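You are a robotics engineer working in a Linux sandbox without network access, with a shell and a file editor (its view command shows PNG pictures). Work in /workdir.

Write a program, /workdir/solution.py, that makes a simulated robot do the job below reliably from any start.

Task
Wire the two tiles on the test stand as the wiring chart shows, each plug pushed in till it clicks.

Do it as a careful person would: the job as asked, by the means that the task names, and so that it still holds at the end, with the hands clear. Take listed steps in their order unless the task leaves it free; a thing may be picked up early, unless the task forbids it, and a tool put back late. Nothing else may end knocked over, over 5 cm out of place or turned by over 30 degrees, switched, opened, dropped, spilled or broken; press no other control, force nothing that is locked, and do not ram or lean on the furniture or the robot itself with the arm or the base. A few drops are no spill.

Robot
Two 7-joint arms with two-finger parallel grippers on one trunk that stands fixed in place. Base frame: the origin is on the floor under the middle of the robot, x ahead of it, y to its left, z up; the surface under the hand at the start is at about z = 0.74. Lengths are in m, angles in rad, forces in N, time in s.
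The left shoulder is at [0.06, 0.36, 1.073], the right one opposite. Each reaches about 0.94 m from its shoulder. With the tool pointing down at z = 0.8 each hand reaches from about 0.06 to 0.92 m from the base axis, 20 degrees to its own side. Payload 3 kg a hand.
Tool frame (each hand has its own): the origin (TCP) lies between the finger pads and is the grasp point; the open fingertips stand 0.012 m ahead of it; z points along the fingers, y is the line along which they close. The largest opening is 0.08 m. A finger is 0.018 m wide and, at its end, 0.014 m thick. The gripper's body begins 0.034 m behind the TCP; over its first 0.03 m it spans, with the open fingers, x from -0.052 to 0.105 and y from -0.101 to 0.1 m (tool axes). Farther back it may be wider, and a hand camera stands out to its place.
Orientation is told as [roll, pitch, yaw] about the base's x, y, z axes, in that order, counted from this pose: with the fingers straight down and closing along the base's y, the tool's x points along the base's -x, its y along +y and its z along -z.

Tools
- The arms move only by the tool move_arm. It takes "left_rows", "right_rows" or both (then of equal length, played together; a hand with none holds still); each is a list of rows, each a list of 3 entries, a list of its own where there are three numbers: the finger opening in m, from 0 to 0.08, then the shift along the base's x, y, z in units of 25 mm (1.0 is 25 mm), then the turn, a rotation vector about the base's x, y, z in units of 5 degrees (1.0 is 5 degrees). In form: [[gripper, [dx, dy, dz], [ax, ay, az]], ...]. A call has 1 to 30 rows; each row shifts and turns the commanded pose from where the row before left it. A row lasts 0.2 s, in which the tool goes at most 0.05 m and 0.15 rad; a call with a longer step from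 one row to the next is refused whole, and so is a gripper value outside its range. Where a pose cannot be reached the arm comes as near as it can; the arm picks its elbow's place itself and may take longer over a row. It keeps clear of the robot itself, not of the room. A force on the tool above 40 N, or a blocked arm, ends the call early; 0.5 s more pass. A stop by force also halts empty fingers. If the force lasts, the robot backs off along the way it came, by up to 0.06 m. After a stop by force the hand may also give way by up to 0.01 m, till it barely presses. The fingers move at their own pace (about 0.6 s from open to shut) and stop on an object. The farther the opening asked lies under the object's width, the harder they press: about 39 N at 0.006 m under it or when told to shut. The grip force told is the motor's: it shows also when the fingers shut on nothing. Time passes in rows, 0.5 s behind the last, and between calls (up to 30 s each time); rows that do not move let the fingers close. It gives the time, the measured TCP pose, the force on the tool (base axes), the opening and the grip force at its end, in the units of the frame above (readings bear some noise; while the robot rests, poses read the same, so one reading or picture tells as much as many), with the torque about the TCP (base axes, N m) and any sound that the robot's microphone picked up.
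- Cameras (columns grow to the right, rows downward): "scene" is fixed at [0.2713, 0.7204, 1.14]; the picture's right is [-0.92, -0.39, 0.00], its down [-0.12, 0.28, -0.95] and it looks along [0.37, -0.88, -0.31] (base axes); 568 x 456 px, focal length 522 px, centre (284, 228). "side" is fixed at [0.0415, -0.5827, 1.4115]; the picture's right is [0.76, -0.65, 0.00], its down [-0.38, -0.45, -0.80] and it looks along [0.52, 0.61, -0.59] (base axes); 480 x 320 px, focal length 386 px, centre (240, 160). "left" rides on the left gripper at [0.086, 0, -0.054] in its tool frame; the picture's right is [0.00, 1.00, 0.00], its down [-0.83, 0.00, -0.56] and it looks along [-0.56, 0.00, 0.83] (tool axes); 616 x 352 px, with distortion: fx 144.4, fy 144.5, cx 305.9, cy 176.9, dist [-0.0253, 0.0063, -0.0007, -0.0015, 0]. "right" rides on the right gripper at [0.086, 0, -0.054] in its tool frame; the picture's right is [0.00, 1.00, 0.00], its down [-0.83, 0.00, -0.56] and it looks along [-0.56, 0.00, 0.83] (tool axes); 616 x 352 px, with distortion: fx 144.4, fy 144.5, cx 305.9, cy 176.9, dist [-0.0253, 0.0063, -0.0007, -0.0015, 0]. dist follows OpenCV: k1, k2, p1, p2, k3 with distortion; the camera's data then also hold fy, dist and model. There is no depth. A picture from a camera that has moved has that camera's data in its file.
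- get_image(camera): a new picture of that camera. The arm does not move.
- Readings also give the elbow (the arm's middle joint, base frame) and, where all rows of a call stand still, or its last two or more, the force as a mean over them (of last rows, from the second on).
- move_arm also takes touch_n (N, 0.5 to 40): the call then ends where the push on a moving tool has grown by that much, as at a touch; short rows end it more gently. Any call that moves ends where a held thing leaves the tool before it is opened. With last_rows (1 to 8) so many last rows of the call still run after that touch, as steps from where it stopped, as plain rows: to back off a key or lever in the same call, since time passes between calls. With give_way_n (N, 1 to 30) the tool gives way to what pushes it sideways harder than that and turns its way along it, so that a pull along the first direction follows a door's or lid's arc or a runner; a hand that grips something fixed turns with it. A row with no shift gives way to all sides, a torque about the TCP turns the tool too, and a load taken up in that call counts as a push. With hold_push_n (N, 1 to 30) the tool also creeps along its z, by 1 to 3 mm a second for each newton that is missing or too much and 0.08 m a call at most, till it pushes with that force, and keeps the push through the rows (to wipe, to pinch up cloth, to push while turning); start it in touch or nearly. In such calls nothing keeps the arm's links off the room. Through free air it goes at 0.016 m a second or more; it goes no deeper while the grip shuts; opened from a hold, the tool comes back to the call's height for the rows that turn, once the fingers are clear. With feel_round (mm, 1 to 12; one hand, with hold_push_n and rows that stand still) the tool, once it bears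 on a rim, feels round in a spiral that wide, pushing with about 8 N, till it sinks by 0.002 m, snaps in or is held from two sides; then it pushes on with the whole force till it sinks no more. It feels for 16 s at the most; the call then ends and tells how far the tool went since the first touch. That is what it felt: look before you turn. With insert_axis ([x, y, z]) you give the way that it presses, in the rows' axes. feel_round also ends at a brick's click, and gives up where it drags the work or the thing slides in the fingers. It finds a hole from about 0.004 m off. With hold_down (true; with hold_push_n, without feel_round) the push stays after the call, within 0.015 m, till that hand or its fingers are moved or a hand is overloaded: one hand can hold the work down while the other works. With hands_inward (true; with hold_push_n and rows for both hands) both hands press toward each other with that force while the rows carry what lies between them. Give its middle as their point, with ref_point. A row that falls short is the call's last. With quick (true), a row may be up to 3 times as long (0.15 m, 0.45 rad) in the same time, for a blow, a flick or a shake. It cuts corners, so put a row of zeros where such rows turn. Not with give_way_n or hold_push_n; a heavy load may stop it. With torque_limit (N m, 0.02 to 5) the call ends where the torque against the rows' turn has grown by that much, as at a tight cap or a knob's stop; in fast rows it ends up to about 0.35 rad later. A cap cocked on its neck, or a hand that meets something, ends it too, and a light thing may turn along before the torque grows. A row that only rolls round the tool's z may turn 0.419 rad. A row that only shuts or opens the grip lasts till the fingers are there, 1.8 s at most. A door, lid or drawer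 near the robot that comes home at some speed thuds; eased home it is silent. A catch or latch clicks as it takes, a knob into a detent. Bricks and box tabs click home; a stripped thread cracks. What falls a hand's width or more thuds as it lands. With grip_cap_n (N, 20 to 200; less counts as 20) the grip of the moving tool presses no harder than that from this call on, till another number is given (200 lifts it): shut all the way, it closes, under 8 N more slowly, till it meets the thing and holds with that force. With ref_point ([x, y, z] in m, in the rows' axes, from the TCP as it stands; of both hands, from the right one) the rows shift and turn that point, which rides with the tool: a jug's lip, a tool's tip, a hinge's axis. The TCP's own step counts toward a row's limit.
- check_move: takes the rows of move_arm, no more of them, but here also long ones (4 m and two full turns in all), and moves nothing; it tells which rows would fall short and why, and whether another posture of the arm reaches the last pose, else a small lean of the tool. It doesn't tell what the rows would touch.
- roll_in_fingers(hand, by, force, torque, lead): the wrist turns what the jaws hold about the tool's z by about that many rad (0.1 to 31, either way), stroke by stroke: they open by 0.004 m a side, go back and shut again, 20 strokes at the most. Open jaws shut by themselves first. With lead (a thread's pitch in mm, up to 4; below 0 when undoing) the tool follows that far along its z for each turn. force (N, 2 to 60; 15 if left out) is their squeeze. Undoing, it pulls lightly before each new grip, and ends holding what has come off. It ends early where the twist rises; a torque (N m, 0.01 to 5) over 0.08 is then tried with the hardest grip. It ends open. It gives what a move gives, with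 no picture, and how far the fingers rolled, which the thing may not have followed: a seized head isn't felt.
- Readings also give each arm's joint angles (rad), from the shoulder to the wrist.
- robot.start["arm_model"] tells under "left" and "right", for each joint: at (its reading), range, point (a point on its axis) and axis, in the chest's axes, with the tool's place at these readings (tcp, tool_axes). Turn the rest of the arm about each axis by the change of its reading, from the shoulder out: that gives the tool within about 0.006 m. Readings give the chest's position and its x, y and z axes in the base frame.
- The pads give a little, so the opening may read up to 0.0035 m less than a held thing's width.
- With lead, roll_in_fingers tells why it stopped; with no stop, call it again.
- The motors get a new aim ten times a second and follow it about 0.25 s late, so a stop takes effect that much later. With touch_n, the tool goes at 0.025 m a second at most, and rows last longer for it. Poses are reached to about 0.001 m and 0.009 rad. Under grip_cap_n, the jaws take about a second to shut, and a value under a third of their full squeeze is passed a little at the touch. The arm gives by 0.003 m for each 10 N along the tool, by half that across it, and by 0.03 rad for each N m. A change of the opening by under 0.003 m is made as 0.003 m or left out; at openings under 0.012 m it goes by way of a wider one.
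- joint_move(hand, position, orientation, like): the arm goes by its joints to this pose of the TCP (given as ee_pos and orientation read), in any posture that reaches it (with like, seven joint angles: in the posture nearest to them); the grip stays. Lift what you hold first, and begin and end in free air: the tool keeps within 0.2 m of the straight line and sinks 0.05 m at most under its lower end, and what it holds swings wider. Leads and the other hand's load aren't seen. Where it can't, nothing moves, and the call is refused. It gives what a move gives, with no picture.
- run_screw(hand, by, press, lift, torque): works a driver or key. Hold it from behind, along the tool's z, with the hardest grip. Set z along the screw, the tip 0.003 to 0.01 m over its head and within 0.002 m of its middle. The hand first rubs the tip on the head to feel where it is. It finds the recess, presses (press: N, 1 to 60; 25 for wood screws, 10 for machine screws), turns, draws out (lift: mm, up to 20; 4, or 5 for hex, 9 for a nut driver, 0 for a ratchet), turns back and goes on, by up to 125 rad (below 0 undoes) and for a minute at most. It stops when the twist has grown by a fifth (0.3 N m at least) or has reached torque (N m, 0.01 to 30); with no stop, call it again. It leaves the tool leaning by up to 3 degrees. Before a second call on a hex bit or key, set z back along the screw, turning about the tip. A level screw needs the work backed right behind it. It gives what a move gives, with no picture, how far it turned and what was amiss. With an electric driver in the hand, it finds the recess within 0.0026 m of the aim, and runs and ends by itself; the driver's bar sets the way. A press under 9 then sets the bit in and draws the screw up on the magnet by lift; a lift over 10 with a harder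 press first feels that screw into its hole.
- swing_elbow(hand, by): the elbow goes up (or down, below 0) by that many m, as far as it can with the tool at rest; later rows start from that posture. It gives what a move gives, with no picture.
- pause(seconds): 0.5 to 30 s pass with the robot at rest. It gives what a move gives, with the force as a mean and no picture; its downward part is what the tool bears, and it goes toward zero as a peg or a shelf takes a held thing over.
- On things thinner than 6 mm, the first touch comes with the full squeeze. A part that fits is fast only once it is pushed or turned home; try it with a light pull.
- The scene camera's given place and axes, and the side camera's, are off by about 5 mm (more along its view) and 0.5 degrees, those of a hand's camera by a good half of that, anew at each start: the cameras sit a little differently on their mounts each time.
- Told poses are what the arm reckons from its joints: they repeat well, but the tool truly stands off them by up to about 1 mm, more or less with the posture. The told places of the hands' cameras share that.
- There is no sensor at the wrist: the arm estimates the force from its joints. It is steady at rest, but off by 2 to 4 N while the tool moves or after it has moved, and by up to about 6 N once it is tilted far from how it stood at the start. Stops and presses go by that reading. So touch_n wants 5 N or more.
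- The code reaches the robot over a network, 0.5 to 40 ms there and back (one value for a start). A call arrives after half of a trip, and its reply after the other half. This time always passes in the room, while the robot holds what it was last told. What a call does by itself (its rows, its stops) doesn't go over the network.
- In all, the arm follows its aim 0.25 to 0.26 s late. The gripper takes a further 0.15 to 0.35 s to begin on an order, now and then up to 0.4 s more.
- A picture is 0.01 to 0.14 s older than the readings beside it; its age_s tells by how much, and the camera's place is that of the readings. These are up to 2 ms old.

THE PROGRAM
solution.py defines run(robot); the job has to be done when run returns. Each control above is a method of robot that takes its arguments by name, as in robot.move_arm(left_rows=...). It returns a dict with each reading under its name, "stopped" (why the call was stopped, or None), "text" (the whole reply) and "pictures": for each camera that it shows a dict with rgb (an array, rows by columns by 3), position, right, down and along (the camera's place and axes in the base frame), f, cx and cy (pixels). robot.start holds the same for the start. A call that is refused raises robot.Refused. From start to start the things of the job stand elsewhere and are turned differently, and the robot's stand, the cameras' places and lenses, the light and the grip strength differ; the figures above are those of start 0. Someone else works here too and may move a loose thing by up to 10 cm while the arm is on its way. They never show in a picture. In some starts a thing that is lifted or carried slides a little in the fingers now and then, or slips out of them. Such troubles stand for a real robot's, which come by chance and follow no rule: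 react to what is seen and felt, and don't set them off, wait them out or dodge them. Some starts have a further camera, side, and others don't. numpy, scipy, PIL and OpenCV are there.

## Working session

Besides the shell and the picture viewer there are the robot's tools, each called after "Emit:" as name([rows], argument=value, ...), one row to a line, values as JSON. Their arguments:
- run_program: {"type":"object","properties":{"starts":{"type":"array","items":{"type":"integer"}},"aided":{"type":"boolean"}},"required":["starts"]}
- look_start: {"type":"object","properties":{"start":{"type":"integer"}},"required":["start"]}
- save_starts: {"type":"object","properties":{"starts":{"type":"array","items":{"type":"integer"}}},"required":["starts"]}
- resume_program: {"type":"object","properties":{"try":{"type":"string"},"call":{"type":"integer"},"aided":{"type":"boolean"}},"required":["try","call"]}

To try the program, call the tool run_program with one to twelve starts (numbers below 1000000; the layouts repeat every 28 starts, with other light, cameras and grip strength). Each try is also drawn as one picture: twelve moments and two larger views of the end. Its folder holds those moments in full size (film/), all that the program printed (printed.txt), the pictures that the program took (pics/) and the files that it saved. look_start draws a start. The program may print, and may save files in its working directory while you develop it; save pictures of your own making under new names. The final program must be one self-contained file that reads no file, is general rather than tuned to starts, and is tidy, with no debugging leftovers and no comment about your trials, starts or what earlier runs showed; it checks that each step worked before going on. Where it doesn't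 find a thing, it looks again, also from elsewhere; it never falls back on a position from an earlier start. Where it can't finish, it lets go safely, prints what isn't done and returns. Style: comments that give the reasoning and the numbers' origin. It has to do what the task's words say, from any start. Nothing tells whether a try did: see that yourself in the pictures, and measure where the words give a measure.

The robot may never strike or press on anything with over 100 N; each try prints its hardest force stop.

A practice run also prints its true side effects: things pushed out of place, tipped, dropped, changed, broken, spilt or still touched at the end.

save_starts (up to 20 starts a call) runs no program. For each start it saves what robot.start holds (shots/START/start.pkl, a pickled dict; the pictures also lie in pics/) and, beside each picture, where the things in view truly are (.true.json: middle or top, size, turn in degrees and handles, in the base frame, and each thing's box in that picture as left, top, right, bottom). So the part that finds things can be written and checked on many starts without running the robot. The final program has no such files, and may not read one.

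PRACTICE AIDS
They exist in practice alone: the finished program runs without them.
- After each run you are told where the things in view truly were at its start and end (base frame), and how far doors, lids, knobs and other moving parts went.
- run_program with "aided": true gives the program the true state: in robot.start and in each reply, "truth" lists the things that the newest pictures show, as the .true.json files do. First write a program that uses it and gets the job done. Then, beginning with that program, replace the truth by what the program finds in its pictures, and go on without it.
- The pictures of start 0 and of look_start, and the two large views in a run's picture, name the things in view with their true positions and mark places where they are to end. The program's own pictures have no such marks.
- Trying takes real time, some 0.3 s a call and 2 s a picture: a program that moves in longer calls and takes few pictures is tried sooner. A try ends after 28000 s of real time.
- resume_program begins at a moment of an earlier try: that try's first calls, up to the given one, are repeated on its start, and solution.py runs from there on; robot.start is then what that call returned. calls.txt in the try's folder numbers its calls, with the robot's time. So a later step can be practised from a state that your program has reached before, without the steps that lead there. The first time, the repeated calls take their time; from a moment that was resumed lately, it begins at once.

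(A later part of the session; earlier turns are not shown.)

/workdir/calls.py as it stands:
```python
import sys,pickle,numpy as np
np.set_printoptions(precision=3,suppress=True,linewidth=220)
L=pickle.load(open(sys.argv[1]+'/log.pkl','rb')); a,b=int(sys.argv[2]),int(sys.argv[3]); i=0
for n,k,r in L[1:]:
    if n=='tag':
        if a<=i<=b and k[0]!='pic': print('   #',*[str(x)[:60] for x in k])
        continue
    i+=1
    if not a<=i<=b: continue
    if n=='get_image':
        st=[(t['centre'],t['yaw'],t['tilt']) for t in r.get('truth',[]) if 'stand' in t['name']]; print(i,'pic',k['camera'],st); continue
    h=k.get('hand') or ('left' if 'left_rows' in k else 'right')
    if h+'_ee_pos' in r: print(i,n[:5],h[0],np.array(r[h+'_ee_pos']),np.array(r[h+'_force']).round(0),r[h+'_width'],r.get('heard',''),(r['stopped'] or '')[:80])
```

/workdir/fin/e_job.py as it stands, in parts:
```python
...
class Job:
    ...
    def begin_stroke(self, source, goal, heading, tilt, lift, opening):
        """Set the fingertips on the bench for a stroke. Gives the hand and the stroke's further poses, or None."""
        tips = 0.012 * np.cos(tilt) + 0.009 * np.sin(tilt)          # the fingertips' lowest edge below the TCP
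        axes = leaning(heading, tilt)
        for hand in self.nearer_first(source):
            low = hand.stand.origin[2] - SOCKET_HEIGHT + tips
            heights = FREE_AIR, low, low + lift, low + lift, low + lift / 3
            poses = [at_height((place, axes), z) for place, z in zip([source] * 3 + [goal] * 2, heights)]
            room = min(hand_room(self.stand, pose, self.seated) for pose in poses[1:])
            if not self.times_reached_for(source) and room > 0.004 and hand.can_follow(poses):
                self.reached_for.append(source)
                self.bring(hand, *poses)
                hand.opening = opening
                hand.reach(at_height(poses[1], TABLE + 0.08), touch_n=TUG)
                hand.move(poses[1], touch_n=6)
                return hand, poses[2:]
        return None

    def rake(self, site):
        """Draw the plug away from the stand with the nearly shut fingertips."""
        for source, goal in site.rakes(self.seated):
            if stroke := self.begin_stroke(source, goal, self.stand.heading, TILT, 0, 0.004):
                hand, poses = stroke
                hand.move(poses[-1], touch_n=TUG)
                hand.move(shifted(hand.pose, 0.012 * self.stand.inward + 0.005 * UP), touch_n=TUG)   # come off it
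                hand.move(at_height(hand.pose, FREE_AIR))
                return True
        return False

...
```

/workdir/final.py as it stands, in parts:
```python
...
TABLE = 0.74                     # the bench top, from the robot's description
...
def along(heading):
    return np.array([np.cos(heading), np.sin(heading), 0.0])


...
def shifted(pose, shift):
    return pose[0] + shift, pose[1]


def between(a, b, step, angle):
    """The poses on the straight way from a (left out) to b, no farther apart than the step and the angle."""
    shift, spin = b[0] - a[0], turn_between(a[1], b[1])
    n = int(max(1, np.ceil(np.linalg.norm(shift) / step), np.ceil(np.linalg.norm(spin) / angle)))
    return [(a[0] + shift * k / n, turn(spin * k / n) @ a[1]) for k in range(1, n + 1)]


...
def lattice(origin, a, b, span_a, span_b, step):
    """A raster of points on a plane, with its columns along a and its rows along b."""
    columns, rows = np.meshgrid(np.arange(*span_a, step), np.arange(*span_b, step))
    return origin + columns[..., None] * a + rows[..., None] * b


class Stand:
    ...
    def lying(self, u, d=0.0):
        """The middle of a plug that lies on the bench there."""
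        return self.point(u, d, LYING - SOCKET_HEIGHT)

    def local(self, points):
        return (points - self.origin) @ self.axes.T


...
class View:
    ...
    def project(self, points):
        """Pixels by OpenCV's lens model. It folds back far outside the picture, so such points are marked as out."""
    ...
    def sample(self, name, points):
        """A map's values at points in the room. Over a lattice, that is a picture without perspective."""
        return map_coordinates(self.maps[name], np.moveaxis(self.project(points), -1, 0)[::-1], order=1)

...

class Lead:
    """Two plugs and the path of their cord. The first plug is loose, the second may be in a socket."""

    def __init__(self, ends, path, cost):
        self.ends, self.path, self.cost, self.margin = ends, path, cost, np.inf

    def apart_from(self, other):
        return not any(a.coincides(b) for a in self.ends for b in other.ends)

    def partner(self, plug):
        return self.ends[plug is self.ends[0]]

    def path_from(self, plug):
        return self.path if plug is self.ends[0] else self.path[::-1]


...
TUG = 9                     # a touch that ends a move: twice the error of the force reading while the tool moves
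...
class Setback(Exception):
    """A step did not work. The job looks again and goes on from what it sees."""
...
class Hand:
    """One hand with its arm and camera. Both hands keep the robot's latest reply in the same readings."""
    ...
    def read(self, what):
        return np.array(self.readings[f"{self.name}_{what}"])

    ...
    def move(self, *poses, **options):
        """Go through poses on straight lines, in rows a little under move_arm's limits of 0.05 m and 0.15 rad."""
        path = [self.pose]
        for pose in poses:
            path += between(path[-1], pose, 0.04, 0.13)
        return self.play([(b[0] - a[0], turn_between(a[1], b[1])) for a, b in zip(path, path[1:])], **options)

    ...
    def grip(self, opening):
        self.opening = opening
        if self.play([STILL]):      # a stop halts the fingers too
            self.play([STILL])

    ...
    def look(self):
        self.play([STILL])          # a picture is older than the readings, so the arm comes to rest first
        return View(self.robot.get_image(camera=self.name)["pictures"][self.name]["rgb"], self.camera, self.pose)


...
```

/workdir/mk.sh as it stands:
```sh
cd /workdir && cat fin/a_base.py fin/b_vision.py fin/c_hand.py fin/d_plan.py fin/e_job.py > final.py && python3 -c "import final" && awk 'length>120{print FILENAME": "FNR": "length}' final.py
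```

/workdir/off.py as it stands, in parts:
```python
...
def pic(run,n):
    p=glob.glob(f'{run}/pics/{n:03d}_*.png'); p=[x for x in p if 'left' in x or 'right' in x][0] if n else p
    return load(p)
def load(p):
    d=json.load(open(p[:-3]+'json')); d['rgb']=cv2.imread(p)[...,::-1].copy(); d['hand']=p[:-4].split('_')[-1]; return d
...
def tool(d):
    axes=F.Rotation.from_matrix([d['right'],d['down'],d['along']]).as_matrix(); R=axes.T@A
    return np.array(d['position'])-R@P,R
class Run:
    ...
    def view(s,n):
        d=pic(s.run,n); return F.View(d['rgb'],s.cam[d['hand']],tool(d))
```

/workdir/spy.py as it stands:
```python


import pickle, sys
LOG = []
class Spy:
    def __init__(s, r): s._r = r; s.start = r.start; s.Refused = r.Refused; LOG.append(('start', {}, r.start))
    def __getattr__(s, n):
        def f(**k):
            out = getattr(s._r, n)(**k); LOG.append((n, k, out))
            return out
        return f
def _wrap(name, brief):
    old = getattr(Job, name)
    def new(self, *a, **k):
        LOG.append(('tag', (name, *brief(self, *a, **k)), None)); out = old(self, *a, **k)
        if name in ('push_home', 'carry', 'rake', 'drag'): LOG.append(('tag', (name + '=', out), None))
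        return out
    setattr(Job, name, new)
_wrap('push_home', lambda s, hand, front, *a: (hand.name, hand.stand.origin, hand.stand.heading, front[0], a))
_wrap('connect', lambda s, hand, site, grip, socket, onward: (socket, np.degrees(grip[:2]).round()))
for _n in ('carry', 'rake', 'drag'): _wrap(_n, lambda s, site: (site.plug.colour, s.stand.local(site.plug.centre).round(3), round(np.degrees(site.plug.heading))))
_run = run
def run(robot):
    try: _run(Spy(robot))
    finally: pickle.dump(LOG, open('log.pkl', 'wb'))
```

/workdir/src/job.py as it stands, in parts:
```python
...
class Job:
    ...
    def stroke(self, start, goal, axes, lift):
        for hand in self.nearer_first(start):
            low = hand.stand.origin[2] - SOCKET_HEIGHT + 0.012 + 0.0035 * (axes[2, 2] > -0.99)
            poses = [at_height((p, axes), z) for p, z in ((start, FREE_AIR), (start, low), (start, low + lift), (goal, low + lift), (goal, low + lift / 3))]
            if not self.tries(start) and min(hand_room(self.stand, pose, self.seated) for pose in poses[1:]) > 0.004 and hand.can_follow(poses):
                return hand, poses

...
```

View /workdir/v/m.png

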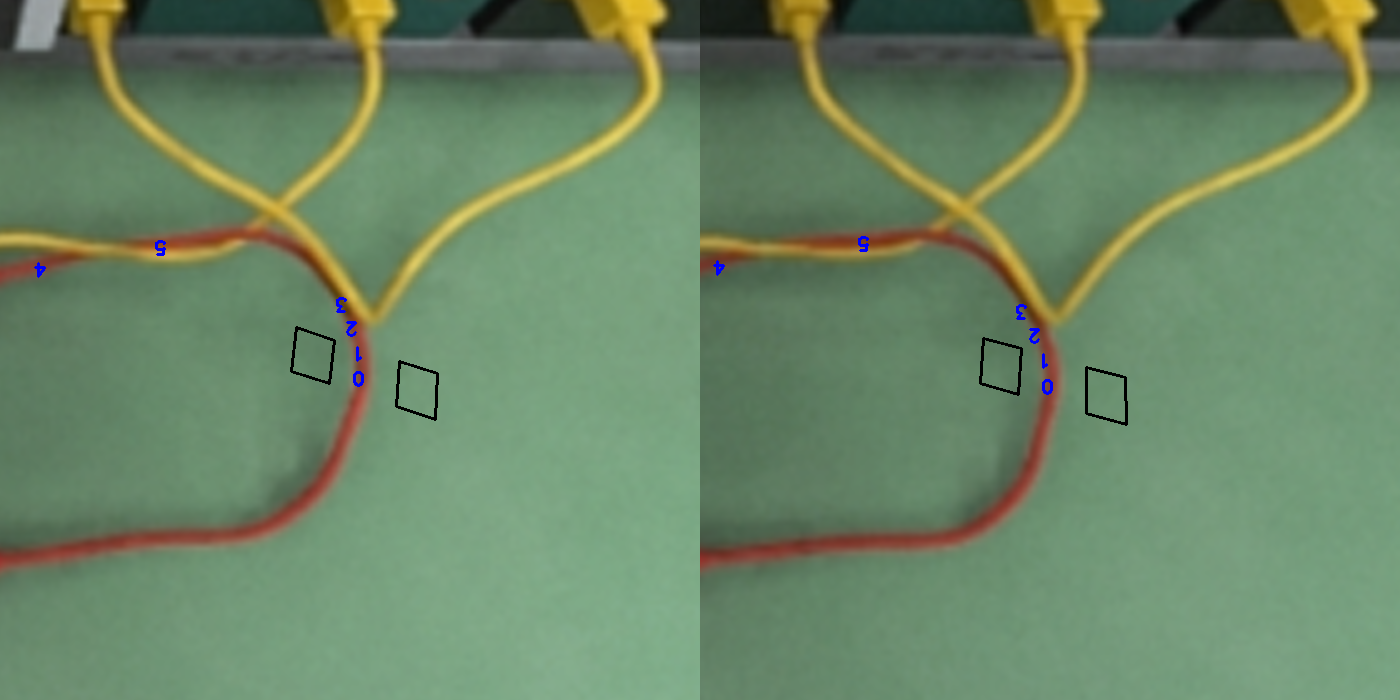

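```bash
cd /workdir; cp -r fin old/fin023; cp final.py old/final023.py; python3 - <<'E'
p='fin/e_job.py'; s=open(p).read()
def rep(a,b):
    global s
    assert s.count(a)==1,a
    s=s.replace(a,b)
rep('''"""Set the fingertips on the bench for a stroke. Gives the hand and the stroke's further poses, or None."""''',
    '''"""Bring a hand over the start of a stroke along the bench. Gives the hand and the stroke's poses, or None."""''')
rep('''                hand.move(poses[1], touch_n=6)
                return hand, poses[2:]
''','''                return hand, poses[1:]
''')
rep('''                hand, poses = stroke
                hand.move(poses[-1], touch_n=TUG)
''','''                hand, poses = stroke
                hand.move(poses[0], touch_n=TUG)
                hand.move(poses[-1], touch_n=TUG)
''')
rep('''                hand, poses = stroke
                hand.grip(0)
                if not hand.holding:
                    raise Setback("the fingers missed the cord")
                hand.move(*poses, touch_n=TUG)
''','''                hand, (down, up, *onward) = stroke
                # A cord that arches is not where a slanting view puts it. From here the camera looks along it.
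                offset = cord_offset(hand.look(), site.plug.colour, source, heading)
                hand.move(shifted(hand.pose, offset), shifted(down, offset), touch_n=TUG)
                hand.grip(0)
                if not hand.holding:
                    raise Setback("the fingers missed the cord")
                hand.move(shifted(up, offset), *onward, touch_n=TUG)
''')
open(p,'w').write(s)
p='fin/b_vision.py'; s=open(p).read()
rep('''class Lead:
''','''def cord_offset(view, colour, point, heading):
    """The sideways shift from a point to the nearest cord that runs past it at this heading, within 20 mm."""
    points = lattice(point, along(heading + np.pi / 2), along(heading), (-0.02, 0.0205), (-0.004, 0.0045), 0.001)
    offsets = points.mean(0) - point
    return offsets[np.argmax(view.sample(colour, points).mean(0) - 15 * np.linalg.norm(offsets, axis=1))]


class Lead:
''')
open(p,'w').write(s)
E
sh mk.sh
cat > inj.py <<'E'


_move = Hand.move
_count = [0]
def _dropping(self, *poses, **options):
    """practice only: lets the plug go near the end of some carries"""
    if self.holding and len(poses) == 3 and options.get('touch_n') == TUG and self.read('width') > 0.008 and poses[-1][0][2] > TABLE + 0.1:
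        _count[0] += 1
        if _count[0] in DROPS:
            share = 0.5 if _count[0] % 2 else 0.95
            path = between(poses[1], poses[2], 0.005, 0.05)
            _move(self, poses[0], poses[1], path[int(share * (len(path) - 1))], **options)
            self.grip(0.03); self.grip(0); print('injected drop', _count[0]); LOG.append(('tag', ('drop',), None))
            return True
    return _move(self, *poses, **options)
Hand.move = _dropping
DROPS = (1, 4, 7, 10)
E
cat final.py spy.py inj.py > solution.py; python3 -c "import solution"
```

```text
(no output)
```

Emit:
run_program(starts=[55,46,33,37], aided=true)

```text
start 55: the program ran to its end; ended at 758 s after 476 calls; force stops 0; side effects: none; picture: runs/025_start55/film.png
truly, at the start (base frame, m): power lead middle [0.458, 0.155, 0.743]; power plug middle [0.547, 0.213, 0.747], turned -83.0 degrees; power plug middle [0.558, 0.118, 0.747], turned -83.0 degrees; data lead middle [0.548, 0.092, 0.743]; data plug middle [0.636, 0.117, 0.747], turned -93.0 degrees; data plug middle [0.631, 0.021, 0.747], turned -93.0 degrees; data lead middle [0.562, -0.082, 0.743]; data plug middle [0.662, -0.043, 0.747], turned -95.0 degrees; data plug middle [0.654, -0.139, 0.747], turned -95.0 degrees; power lead middle [0.554, -0.304, 0.743]; power plug middle [0.609, -0.213, 0.747], turned -58.0 degrees; power plug middle [0.66, -0.295, 0.747], turned -58.0 degrees; thumb nut middle [0.57, 0.468, 0.747], turned -90.0 degrees; thumb nut middle [0.64, 0.468, 0.747], turned -90.0 degrees; controller card middle [0.568, 0.53, 0.747], turned -90.0 degrees; tile test stand middle [0.792, 0.069, 0.801], turned -90.0 degrees
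truly, at the end (base frame, m): power lead middle [0.645, 0.175, 0.789]; power plug middle [0.735, 0.113, 0.802], turned -91.0 degrees; power plug middle [0.735, 0.229, 0.801], turned 90.0 degrees; data lead middle [0.665, 0.184, 0.781]; data plug middle [0.737, 0.29, 0.802], turned -88.0 degrees; data plug middle [0.737, 0.07, 0.802], turned -92.0 degrees; data lead middle [0.664, 0.071, 0.78]; data plug middle [0.737, -0.029, 0.802], turned -91.0 degrees; data plug middle [0.737, 0.166, 0.802], turned -88.0 degrees; power lead middle [0.658, -0.021, 0.784]; power plug middle [0.734, -0.091, 0.802], turned -92.0 degrees; power plug middle [0.735, 0.025, 0.802], turned -90.0 degrees; thumb nut middle [0.57, 0.468, 0.747], turned -90.0 degrees; controller card middle [0.568, 0.53, 0.747], turned -90.0 degrees; thumb nut middle [0.64, 0.468, 0.747], turned -90.0 degrees; buzzer middle [0.64, 0.53, 0.753], turned -90.0 degrees
injected drop 1
tile A IN - driver DATA: the plug slipped out of the fingers
injected drop 4
tile A OUT - tile B IN: the plug slipped out of the fingers
injected drop 7
tile A 5V - driver 5V A: the plug slipped out of the fingers
injected drop 10
driver 5V B - tile B 5V: the plug slipped out of the fingers
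All four leads clicked home.

start 46: the program ran to its end; ended at 1004 s after 611 calls; force stops 0; side effects: none; picture: runs/025_start46/film.png
truly, at the start (base frame, m): power lead middle [0.483, 0.108, 0.744]; power plug middle [0.571, 0.167, 0.747], turned -81.0 degrees; power plug middle [0.583, 0.073, 0.747], turned -85.0 degrees; data lead middle [0.547, 0.098, 0.743]; data plug middle [0.652, 0.115, 0.747], turned -107.0 degrees; data plug middle [0.626, 0.023, 0.747], turned -105.0 degrees; data lead middle [0.567, -0.09, 0.743]; data plug middle [0.655, -0.028, 0.747], turned -81.0 degrees; data plug middle [0.67, -0.123, 0.747], turned -81.0 degrees; power lead middle [0.451, -0.127, 0.743]; power plug middle [0.557, -0.125, 0.747], turned -116.0 degrees; power plug middle [0.515, -0.212, 0.747], turned -116.0 degrees; thumb nut middle [0.57, 0.418, 0.747], turned -90.0 degrees; thumb nut middle [0.64, 0.418, 0.747], turned -90.0 degrees; buzzer middle [0.64, 0.48, 0.753], turned -90.0 degrees; controller card middle [0.568, 0.48, 0.747], turned -90.0 degrees
truly, at the end (base frame, m): power lead middle [0.674, 0.113, 0.781]; power plug middle [0.728, 0.063, 0.802], turned -97.0 degrees; power plug middle [0.739, 0.178, 0.802], turned 85.0 degrees; data lead middle [0.664, 0.135, 0.774]; data plug middle [0.747, 0.239, 0.802], turned -93.0 degrees; data plug middle [0.726, 0.019, 0.802], turned -98.0 degrees; data lead middle [0.649, 0.027, 0.771]; data plug middle [0.735, 0.115, 0.802], turned -93.0 degrees; data plug middle [0.717, -0.079, 0.802], turned -97.0 degrees; power lead middle [0.656, -0.104, 0.781]; power plug middle [0.709, -0.141, 0.801], turned -95.0 degrees; power plug middle [0.719, -0.025, 0.802],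 turned -94.0 degrees; thumb nut middle [0.57, 0.418, 0.747], turned -90.0 degrees; controller card middle [0.568, 0.48, 0.747], turned -90.0 degrees; sign surround middle [0.48, 0.585, 0.752], turned -90.0 degrees; red dot matrix block middle [0.568, 0.545, 0.747], turned -80.0 degrees
injected drop 1
tile A IN - driver DATA: the plug slipped out of the fingers
injected drop 4
tile A OUT - tile B IN: the plug slipped out of the fingers
tile A 5V - driver 5V A: the fingers missed the cord
injected drop 7
tile A 5V - driver 5V A: the plug slipped out of the fingers
injected drop 10
driver 5V B - tile B 5V: the plug slipped out of the fingers
All four leads clicked home.

start 33: the program ran to its end; ended at 676 s after 447 calls; force stops 0; side effects: none; picture: runs/025_start33/film.png
truly, at the start (base frame, m): power lead middle [0.614, 0.253, 0.743]; power plug middle [0.712, 0.293, 0.747], turned -95.0 degrees; power plug middle [0.704, 0.197, 0.747], turned -95.0 degrees; data lead middle [0.497, 0.021, 0.743]; data plug middle [0.599, 0.056, 0.747], turned -97.0 degrees; data plug middle [0.587, -0.039, 0.747], turned -97.0 degrees; data lead middle [0.527, -0.16, 0.743]; data plug middle [0.604, -0.086, 0.747], turned -72.0 degrees; data plug middle [0.633, -0.177, 0.747], turned -72.0 degrees; power lead middle [0.461, -0.295, 0.743]; power plug middle [0.562, -0.264, 0.747], turned -100.0 degrees; power plug middle [0.545, -0.359, 0.747], turned -100.0 degrees; thumb nut middle [0.59, 0.368, 0.747], turned -90.0 degrees; thumb nut middle [0.52, 0.368, 0.747], turned -90.0 degrees; tile test stand middle [0.756, -0.078, 0.801], turned -91.0 degrees; buzzer middle [0.59, 0.43, 0.753], turned -90.0 degrees
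truly, at the end (base frame, m): power lead middle [0.623, 0.027, 0.789]; power plug middle [0.7, -0.033, 0.802], turned -92.0 degrees; power plug middle [0.702, 0.082, 0.802], turned -89.0 degrees; data lead middle [0.624, 0.035, 0.785]; data plug middle [0.706, 0.144, 0.802], turned -89.0 degrees; data plug middle [0.701, -0.076, 0.802], turned -94.0 degrees; data lead middle [0.616, -0.075, 0.786]; data plug middle [0.703, 0.02, 0.802], turned -90.0 degrees; data plug middle [0.699, -0.175, 0.802], turned -92.0 degrees; power lead middle [0.62, -0.165, 0.785]; power plug middle [0.694, -0.236, 0.802], turned -93.0 degrees; power plug middle [0.698, -0.121, 0.803], turned -92.0 degrees; controller card middle [0.518, 0.43, 0.747], turned -90.0 degrees; thumb nut middle [0.52, 0.368, 0.747], turned -90.0 degrees; red dot matrix block middle [0.518, 0.495, 0.747], turned -80.0 degrees; buzzer middle [0.59, 0.43, 0.753], turned -90.0 degrees
injected drop 1
tile A IN - driver DATA: the plug slipped out of the fingers
injected drop 4
tile A OUT - tile B IN: the plug slipped out of the fingers
injected drop 7
tile A 5V - driver 5V A: the plug slipped out of the fingers
injected drop 10
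driver 5V B - tile B 5V: the plug slipped out of the fingers
All four leads clicked home.

start 37: the program ran to its end; ended at 673 s after 454 calls; force stops 0; side effects: none; picture: runs/025_start37/film.png
truly, at the start (base frame, m): power lead middle [0.522, 0.281, 0.743]; power plug middle [0.628, 0.28, 0.747], turned -118.0 degrees; power plug middle [0.584, 0.195, 0.747], turned -117.0 degrees; data lead middle [0.574, 0.082, 0.743]; data plug middle [0.661, 0.145, 0.747], turned -81.0 degrees; data plug middle [0.676, 0.05, 0.747], turned -81.0 degrees; data lead middle [0.545, -0.126, 0.743]; data plug middle [0.619, -0.048, 0.747], turned -70.0 degrees; data plug middle [0.652, -0.138, 0.747], turned -70.0 degrees; power lead middle [0.519, -0.233, 0.743]; power plug middle [0.621, -0.206, 0.747], turned -102.0 degrees; power plug middle [0.601, -0.3, 0.747], turned -102.0 degrees; tile test stand middle [0.794, -0.005, 0.801], turned -85.0 degrees; thumb nut middle [0.64, 0.468, 0.747], turned -90.0 degrees; thumb nut middle [0.57, 0.468, 0.747], turned -90.0 degrees
truly, at the end (base frame, m): power lead middle [0.652, 0.085, 0.79]; power plug middle [0.734, 0.035, 0.802], turned -87.0 degrees; power plug middle [0.725, 0.15, 0.802], turned -84.0 degrees; data lead middle [0.652, 0.095, 0.785]; data plug middle [0.722, 0.211, 0.802], turned -83.0 degrees; data plug middle [0.74, -0.009, 0.802], turned -87.0 degrees; data lead middle [0.656, -0.015, 0.783]; data plug middle [0.732, 0.088, 0.802], turned -83.0 degrees; data plug middle [0.748, -0.107, 0.802], turned -86.0 degrees; power lead middle [0.669, -0.105, 0.788]; power plug middle [0.751, -0.169, 0.802], turned -86.0 degrees; power plug middle [0.741, -0.053, 0.802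], turned -85.0 degrees; thumb nut middle [0.57, 0.468, 0.747], turned -90.0 degrees; controller card middle [0.568, 0.53, 0.747], turned -90.0 degrees; thumb nut middle [0.64, 0.468, 0.747], turned -90.0 degrees; buzzer middle [0.64, 0.53, 0.753], turned -90.0 degrees
injected drop 1
tile A IN - driver DATA: the plug slipped out of the fingers
injected drop 4
tile A OUT - tile B IN: the plug slipped out of the fingers
injected drop 7
tile A 5V - driver 5V A: the plug slipped out of the fingers
injected drop 10
driver 5V B - tile B 5V: the plug slipped out of the fingers
All four leads clicked home.
```

```bash
cd /workdir; cp old/final023.py solution.py
```

```text
(no output)
```

```bash
cd /workdir; python3 calls.py runs/025_start46 1 700 | grep -A9 "# drag \(red\|yellow\)" | cut -c1-130; python3 calls.py runs/025_start46 1 700 | grep "#" | grep -v push_home | cut -c1-70 | tr '\n' ';'
```

```text
   # drag yellow [ 0.081  0.029 -0.055] 35
167 joint l [0.47  0.42  1.101] [ 0. -1.  0.] 0.0261  
168 joint r [ 0.627 -0.113  0.93 ] [ 1. -2. -3.] 0.0079  
169 move_ r [ 0.627 -0.113  0.82 ] [ 0. -1. -2.] 0.024  
170 move_ r [ 0.627 -0.113  0.82 ] [ 0. -1. -2.] 0.024  
171 pic right [([0.781, 0.013, 0.801], -95.0, 0)]
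172 move_ r [ 0.629 -0.115  0.754] [ 0. -0. -1.] 0.024  
173 move_ r [ 0.629 -0.115  0.754] [ 1. -1. -1.] 0.0029  
174 move_ r [ 0.587 -0.116  0.767] [ 1.  1. -1.] 0.0029  stopped in row 3 (right hand): the force on the tool changed by as much a
175 move_ r [ 0.59  -0.118  0.766] [2. 0. 6.] 0.0159  
--
   # drag red [-0.126  0.091 -0.055] 79
261 joint l [0.578 0.019 0.93 ] [ 0. -2.  0.] 0.0262  
262 move_ l [0.577 0.021 0.82 ] [-0. -1.  0.] 0.0232  
263 move_ l [0.577 0.021 0.82 ] [-0. -1.  0.] 0.0232  
264 pic left [([0.781, 0.013, 0.801], -95.0, 0)]
265 move_ l [0.578 0.023 0.756] [-2. -1.  4.] 0.0232  stopped in row 3 (left hand): the force on the tool changed by as much as wa
266 move_ l [0.578 0.021 0.756] [-2. -3.  4.] 0.0  
267 move_ l [0.578 0.021 0.756] [0. 0. 1.] 0.0079  
268 move_ l [0.578 0.023 0.928] [-0. -1. -0.] 0.0079  
269 joint l [0.621 0.214 0.931] [-0. -2.  0.] 0.0079  
--
   # drag red [-0.123  0.09  -0.055] 72
272 joint l [0.561 0.034 0.929] [-2. -2. -1.] 0.0079  
273 move_ l [0.56  0.031 0.821] [-3. -1.  0.] 0.024  
274 move_ l [0.56  0.031 0.82 ] [-2. -1.  0.] 0.024  
275 pic left [([0.781, 0.013, 0.801], -95.0, 0)]
276 move_ l [0.56  0.032 0.753] [-1. -1.  2.] 0.024  
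277 move_ l [0.56  0.032 0.753] [-1. -1.  1.] 0.0022  
278 move_ l [ 0.496 -0.211  0.756] [-2. -0.  4.] 0.0022  
279 move_ l [ 0.496 -0.211  0.756] [-1. -3.  2.] 0.0161  
280 move_ l [ 0.496 -0.211  0.757] [-1. -3.  1.] 0.0241  
--
   # drag red [ 0.137  0.182 -0.055] 93
301 joint r [ 0.548 -0.141  0.93 ] [ 1. -1. -2.] 0.0  
302 move_ r [ 0.547 -0.142  0.82 ] [-0. -1. -2.] 0.024  
303 move_ r [ 0.547 -0.142  0.82 ] [-0. -1. -2.] 0.024  
304 pic right [([0.781, 0.013, 0.801], -95.0, 0)]
305 move_ r [ 0.546 -0.141  0.753] [-0. -1. -2.] 0.0238  
306 move_ r [ 0.546 -0.142  0.754] [ 0. -1. -2.] 0.0018  
307 move_ r [0.599 0.142 0.756] [ 1. -2. -1.] 0.0018  
308 move_ r [0.599 0.142 0.756] [ 1. -2. -1.] 0.0158  
309 move_ r [0.599 0.142 0.756] [ 1. -2. -1.] 0.0238  
--
   # drag red [-0.104  0.084 -0.055] -34
315 joint l [0.558 0.165 0.931] [ 0. -1. -0.] 0.0241  
316 move_ l [0.558 0.164 0.819] [-1. -0. -0.] 0.0241  
317 move_ l [0.558 0.164 0.819] [-1. -0. -0.] 0.0241  
318 pic left [([0.781, 0.013, 0.801], -95.0, 0)]
319 move_ l [0.557 0.164 0.753] [-1. -2.  2.] 0.0241  
320 move_ l [0.557 0.165 0.753] [-2. -0.  4.] 0.0022  
321 move_ l [0.496 0.049 0.764] [0. 1. 5.] 0.0021  stopped in row 6 (left hand): the force on the tool changed by as much as was a
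322 move_ l [0.496 0.049 0.765] [-1.  1.  5.] 0.0161  
323 move_ l [0.495 0.049 0.766] [-2.  1.  1.] 0.0241  
--
   # drag red [-0.034  0.144 -0.055] -5
449 joint r [ 0.469 -0.42   1.101] [ 1. -2. -2.] 0.0079  
450 joint l [0.555 0.069 0.929] [-2. -2. -2.] 0.0256  
451 move_ l [0.555 0.069 0.821] [-0. -2.  2.] 0.0256  
452 move_ l [0.555 0.069 0.821] [-0. -2.  2.] 0.0256  
453 pic left [([0.781, 0.013, 0.801], -95.0, 0)]
454 move_ l [0.555 0.07  0.752] [-2.  0.  6.] 0.0255  
455 move_ l [0.556 0.071 0.752] [-1.  2.  7.] 0.0025  
456 move_ l [ 0.631 -0.173  0.753] [ 0. -0.  0.] 0.0025  
457 move_ l [ 0.631 -0.173  0.753] [ 1. -0. -0.] 0.0156  
   # connect driver DATA [ 0. 27.];   # drop;   # connect driver DATA [ 0. 27.];   # connect tile A IN [ 0. 27.];   # connect tile B IN [ 0. 23.];   # drop;   # carry yellow [ 0.081  0.029 -0.055] 35;   # carry= False;   # rake yellow [ 0.081  0.029 -0.055] 35;   # rake= False;   # drag yellow [ 0.081  0.029 -0.055] 35;   # drag= True;   # connect tile B IN [-12.  23.];   # connect tile A OUT [ 0. 27.];   # carry red [-0.126  0.091 -0.055] 79;   # carry= False;   # rake red [-0.126  0.091 -0.055] 79;   # rake= False;   # drag red [-0.126  0.091 -0.055] 79;   # carry red [-0.123  0.09  -0.055] 72;   # carry= False;   # rake red [-0.123  0.09  -0.055] 72;   # rake= False;   # drag red [-0.123  0.09  -0.055] 72;   # drag= True;   # carry red [ 0.137  0.182 -0.055] 93;   # carry= False;   # rake red [ 0.137  0.182 -0.055] 93;   # rake= False;   # drag red [ 0.137  0.182 -0.055] 93;   # drag= True;   # carry red [-0.104  0.084 -0.055] -34;   # carry= False;   # rake red [-0.104  0.084 -0.055] -34;   # rake= False;   # drag red [-0.104  0.084 -0.055] -34;   # drag= True;   # connect driver 5V A [12. 27.];   # drop;   # connect driver 5V A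 [ 0. 23.];   # connect tile A 5V [ 0. 23.];   # connect driver 5V B [ 0. 27.];   # drop;   # carry red [-0.034  0.144 -0.055] -5;   # carry= False;   # rake red [-0.034  0.144 -0.055] -5;   # rake= False;   # drag red [-0.034  0.144 -0.055] -5;   # drag= True;   # carry red [ 0.037  0.098 -0.055] 89;   # carry= False;   # rake red [ 0.037  0.098 -0.055] 89;   # rake= True;   # connect driver 5V B [ 0. 27.];   # carry red [ 0.157  0.091 -0.055] -84;   # carry= False;   # rake red [ 0.157  0.091 -0.055] -84;   # rake= True;   # carry red [ 0.158  0.104 -0.055] -86;   # carry= True;   # connect tile B 5V [ 0. 27.];
```

```bash
cd /workdir; python3 - <<'E'
import pickle,numpy as np,cv2
L=[(n,k,x) for n,k,x in pickle.load(open('runs/025_start46/log.pkl','rb'))[1:] if n!='tag']
T=[]
for i in (260,264,271,275,300,314):
    n,k,x=L[i-1]; im=x['pictures'][k['camera']]['rgb'][::-1,::-1,::-1][90:340,150:460]
    im=cv2.resize(im,None,fx=1.7,fy=1.7,interpolation=cv2.INTER_CUBIC); cv2.putText(im,str(i),(5,20),0,0.6,(255,255,255),2); T.append(im)
cv2.imwrite('v/m.png',np.vstack([np.hstack(T[:3]),np.hstack(T[3:])]))
for i in (265,276,320,321,454): print(i,L[i-1][2]['stopped'],L[i-1][2]['left_orientation'],L[i-1][2]['left_torque'], L[i-1][1])
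print([t for t in L[263][2]['truth'] if 'power' in t['name']])
E
```

```text
265 stopped in row 3 (left hand): the force on the tool changed by as much as was asked; the commanded pose now lies on the row's line, as far along as the tool got [-0.007, -0.003, -0.48] [0.14, -0.05, -0.08] {'left_rows': [[0.024, [0.05519177643276141, 0.1065545297685451, 0.0], [0.0, 0.0, 0.0]], [0.024, [0.004014829800609299, -0.02232444921966628, -1.372102315655459], [0.028260935298106016, 0.0046925308729490025, 0.011963219900989298]], [0.024, [0.004014829800604858, -0.02232444921966642, -1.372102315655459], [0.028260935298106, 0.004692530872949001, 0.011963219900988312]]], 'touch_n': 9}
276 None [0.002, -0.002, -0.731] [0.22, -0.28, 0.02] {'left_rows': [[0.024, [-4.440892098500626e-15, 5.551115123125783e-16, 0.0], [0.0, 0.0, 0.0]], [0.024, [-0.004267297718025809, 0.031763563154493246, -1.3741023156554588], [0.008562738250776039, -0.00761523492130263, -0.010284567190942267]], [0.024, [-0.004267297718025809, 0.03176356315449297, -1.3741023156554588], [0.008562738250776043, -0.007615234921302635, -0.010284567190942107]]], 'touch_n': 9}
320 None [0.002, 0.0, 0.169] [0.29, -0.16, 0.08] {'left_rows': [[0, [0.0, 0.0, 0.0], [0.0, 0.0, 0.0]]]}
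321 stopped in row 6 (left hand): the force on the tool changed by as much as was asked; the commanded pose now lies on the row's line, as far along as the tool got [0.0, 0.0, 0.178] [0.19, -0.07, -0.1] {'left_rows': [[0, [0.01994405617761874, -0.006498958977361191, 0.3637953686890816], [-0.022586512798491405, -0.0038857153599816175, 0.0313808737567415]], [0, [-0.6482166972053882, -1.2164504411993404, 0.0], [0.0, 0.0, 0.0]], [0, [-0.6482166972053927, -1.2164504411993393, 0.0], [0.0, 0.0, 0.0]], [0, [-0.6482166972053927, -1.2164504411993398, 0.0], [0.0, 0.0, 0.0]], [0, [-0.6482166972053882, -1.2164504411993404, 0.0], [0.0, 0.0, 0.0]], [0, [-0.6482166972053904, -1.2164504411993398, 0.0], [0.0, 0.0, 0.0]], [0, [0.0, 0.0, -0.2666666666666684], [0.0, 0.0, 0.0]]], 'touch_n': 9}
454 None [0.001, 0.0, 0.0] [0.12, 0.04, 0.02] {'left_rows': [[0.024, [-0.0003329536129870192, 0.03999861424964113, 0.0], [0.0, 0.0, 0.0]], [0.024, [-0.003501372151148985, 0.0004218755449708622, -1.3862680629108093], [-0.01707721470518505, -0.011624690257788287, -0.01531550937303014]], [0.024, [-0.003501372151144544, 0.0004218755449714173, -1.3862680629108093], [-0.01707721470518505, -0.011624690257788287, -0.015315509373030112]]], 'touch_n': 9}
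[{'name': 'power lead', 'centre': [0.588, 0.077, 0.751], 'corners': [[0.652, 0.131, 0.755], [0.57, 0.161, 0.747], [0.542, 0.051, 0.743], [0.609, 0.027, 0.757]], 'top_z': 0.761}, {'name': 'power plug', 'centre': [0.579, 0.181, 0.747], 'size': [0.014, 0.014, 0.048], 'yaw': -24.0, 'tilt': 90, 'foot_top_z': [0.739, 0.755]}, {'name': 'power plug', 'centre': [0.659, 0.151, 0.75], 'size': [0.014, 0.014, 0.048], 'yaw': -13.0, 'tilt': 76, 'foot_top_z': [0.736, 0.764]}, {'name': 'power lead', 'centre': [0.514, -0.061, 0.751], 'corners': [[0.615, 0.025, 0.767], [0.529, -0.002, 0.757], [0.47, -0.107, 0.742], [0.509, -0.19, 0.747]], 'top_z': 0.768}, {'name': 'power plug', 'centre': [0.635, 0.034, 0.763], 'size': [0.014, 0.014, 0.048], 'yaw': -67.0, 'tilt': 79, 'foot_top_z': [0.751, 0.775]}, {'name': 'power plug', 'centre': [0.518, -0.209, 0.747], 'size': [0.014, 0.014, 0.048], 'yaw': -154.0, 'tilt': 90, 'foot_top_z': [0.74, 0.755]}]
```

View /workdir/v/m.png

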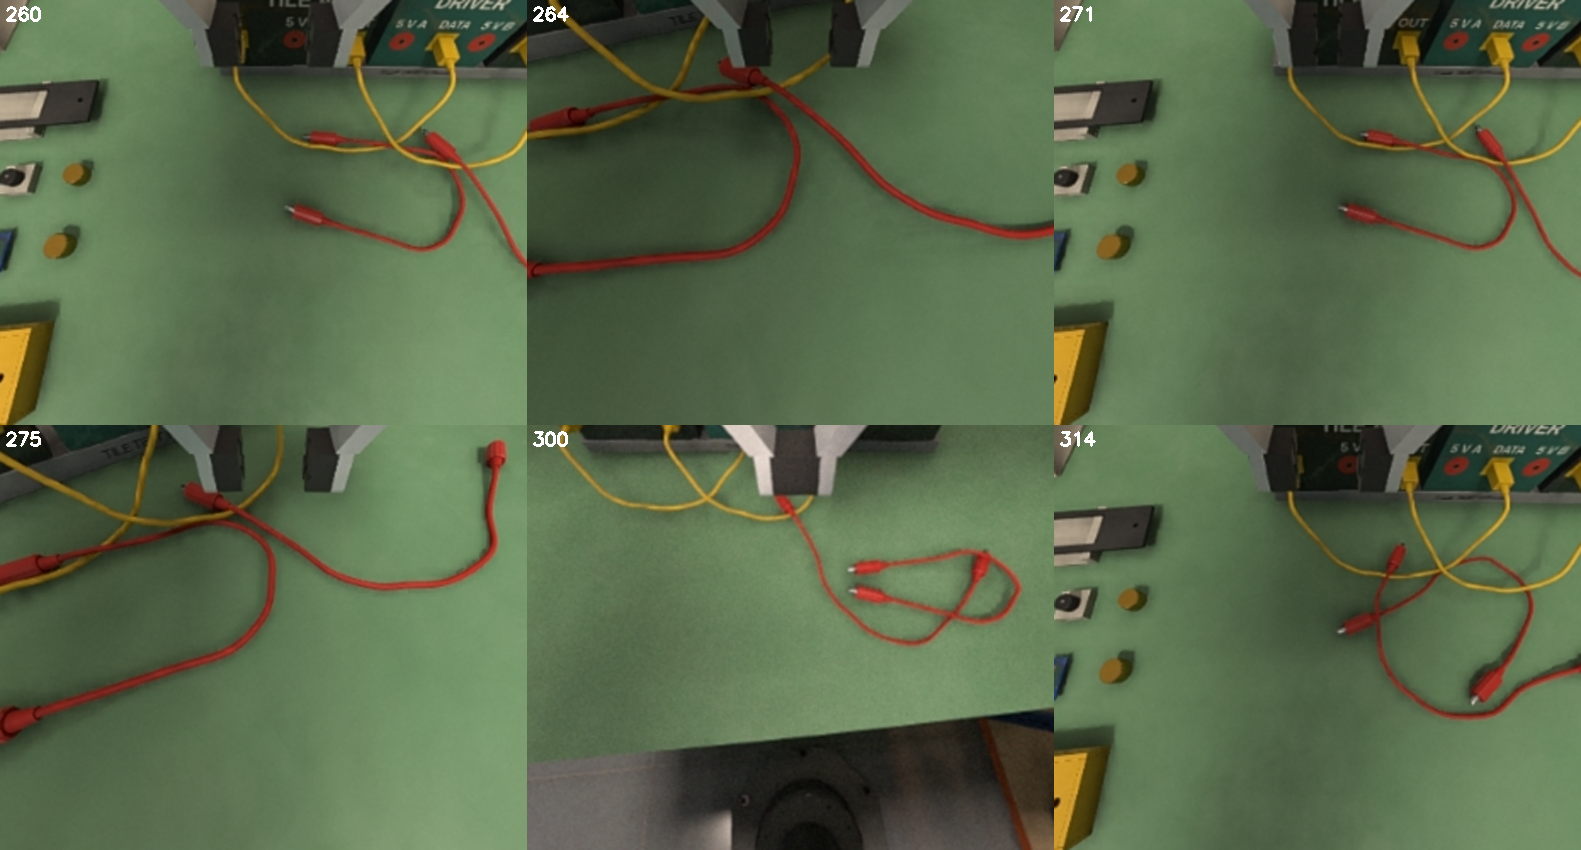

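```bash
cd /workdir; cat > d4.py <<'E'
from off import *
import sys
runs=[r for p in sys.argv[1:] for r in sorted(glob.glob(p))]; T=[]
for run in runs:
    R=Run(run); st=R.stand['left']; ov=[]
    for n in R.ns:
        d=pic(run,n); p,A_=tool(d); l=st.local(p)
        if abs(l[2]-0.13)<0.006 and 0.115<l[1]<0.145 and A_[0,2]<-0.1: ov.append((n,l[0]))
    first=ov[0][0]; red=[n for n,u in ov if abs(u+0.184)<0.01]
    red=red[0] if red else ov[-1][0]
    for n in (first,red):
        v=R.view(n); pts=F.lattice(st.lying(0)-F.UP*0.005,st.right,-st.inward,(-0.36,0.36),(-0.02,0.34),0.0018)
        px=v.project(pts).astype(np.float32); im=cv2.remap(v.rgb.clip(0,255).astype(np.uint8)[...,::-1],px[...,0],px[...,1],cv2.INTER_CUBIC)
        im=im[:200,:400].copy(); cv2.putText(im,f'{run[14:]}:{n}',(3,190),0,0.5,(255,255,255),1); T.append(im)
while len(T)%4: T.append(T[0]*0)
cv2.imwrite('v/m.png',np.vstack([np.hstack(T[i:i+4]) for i in range(0,len(T),4)]))
E
OMP_NUM_THREADS=1 python3 d4.py 'runs/020_*' 'runs/022_*'; cp v/m.png v/m1.png; OMP_NUM_THREADS=1 python3 d4.py 'runs/023_*'
```

```text
(no output)
```

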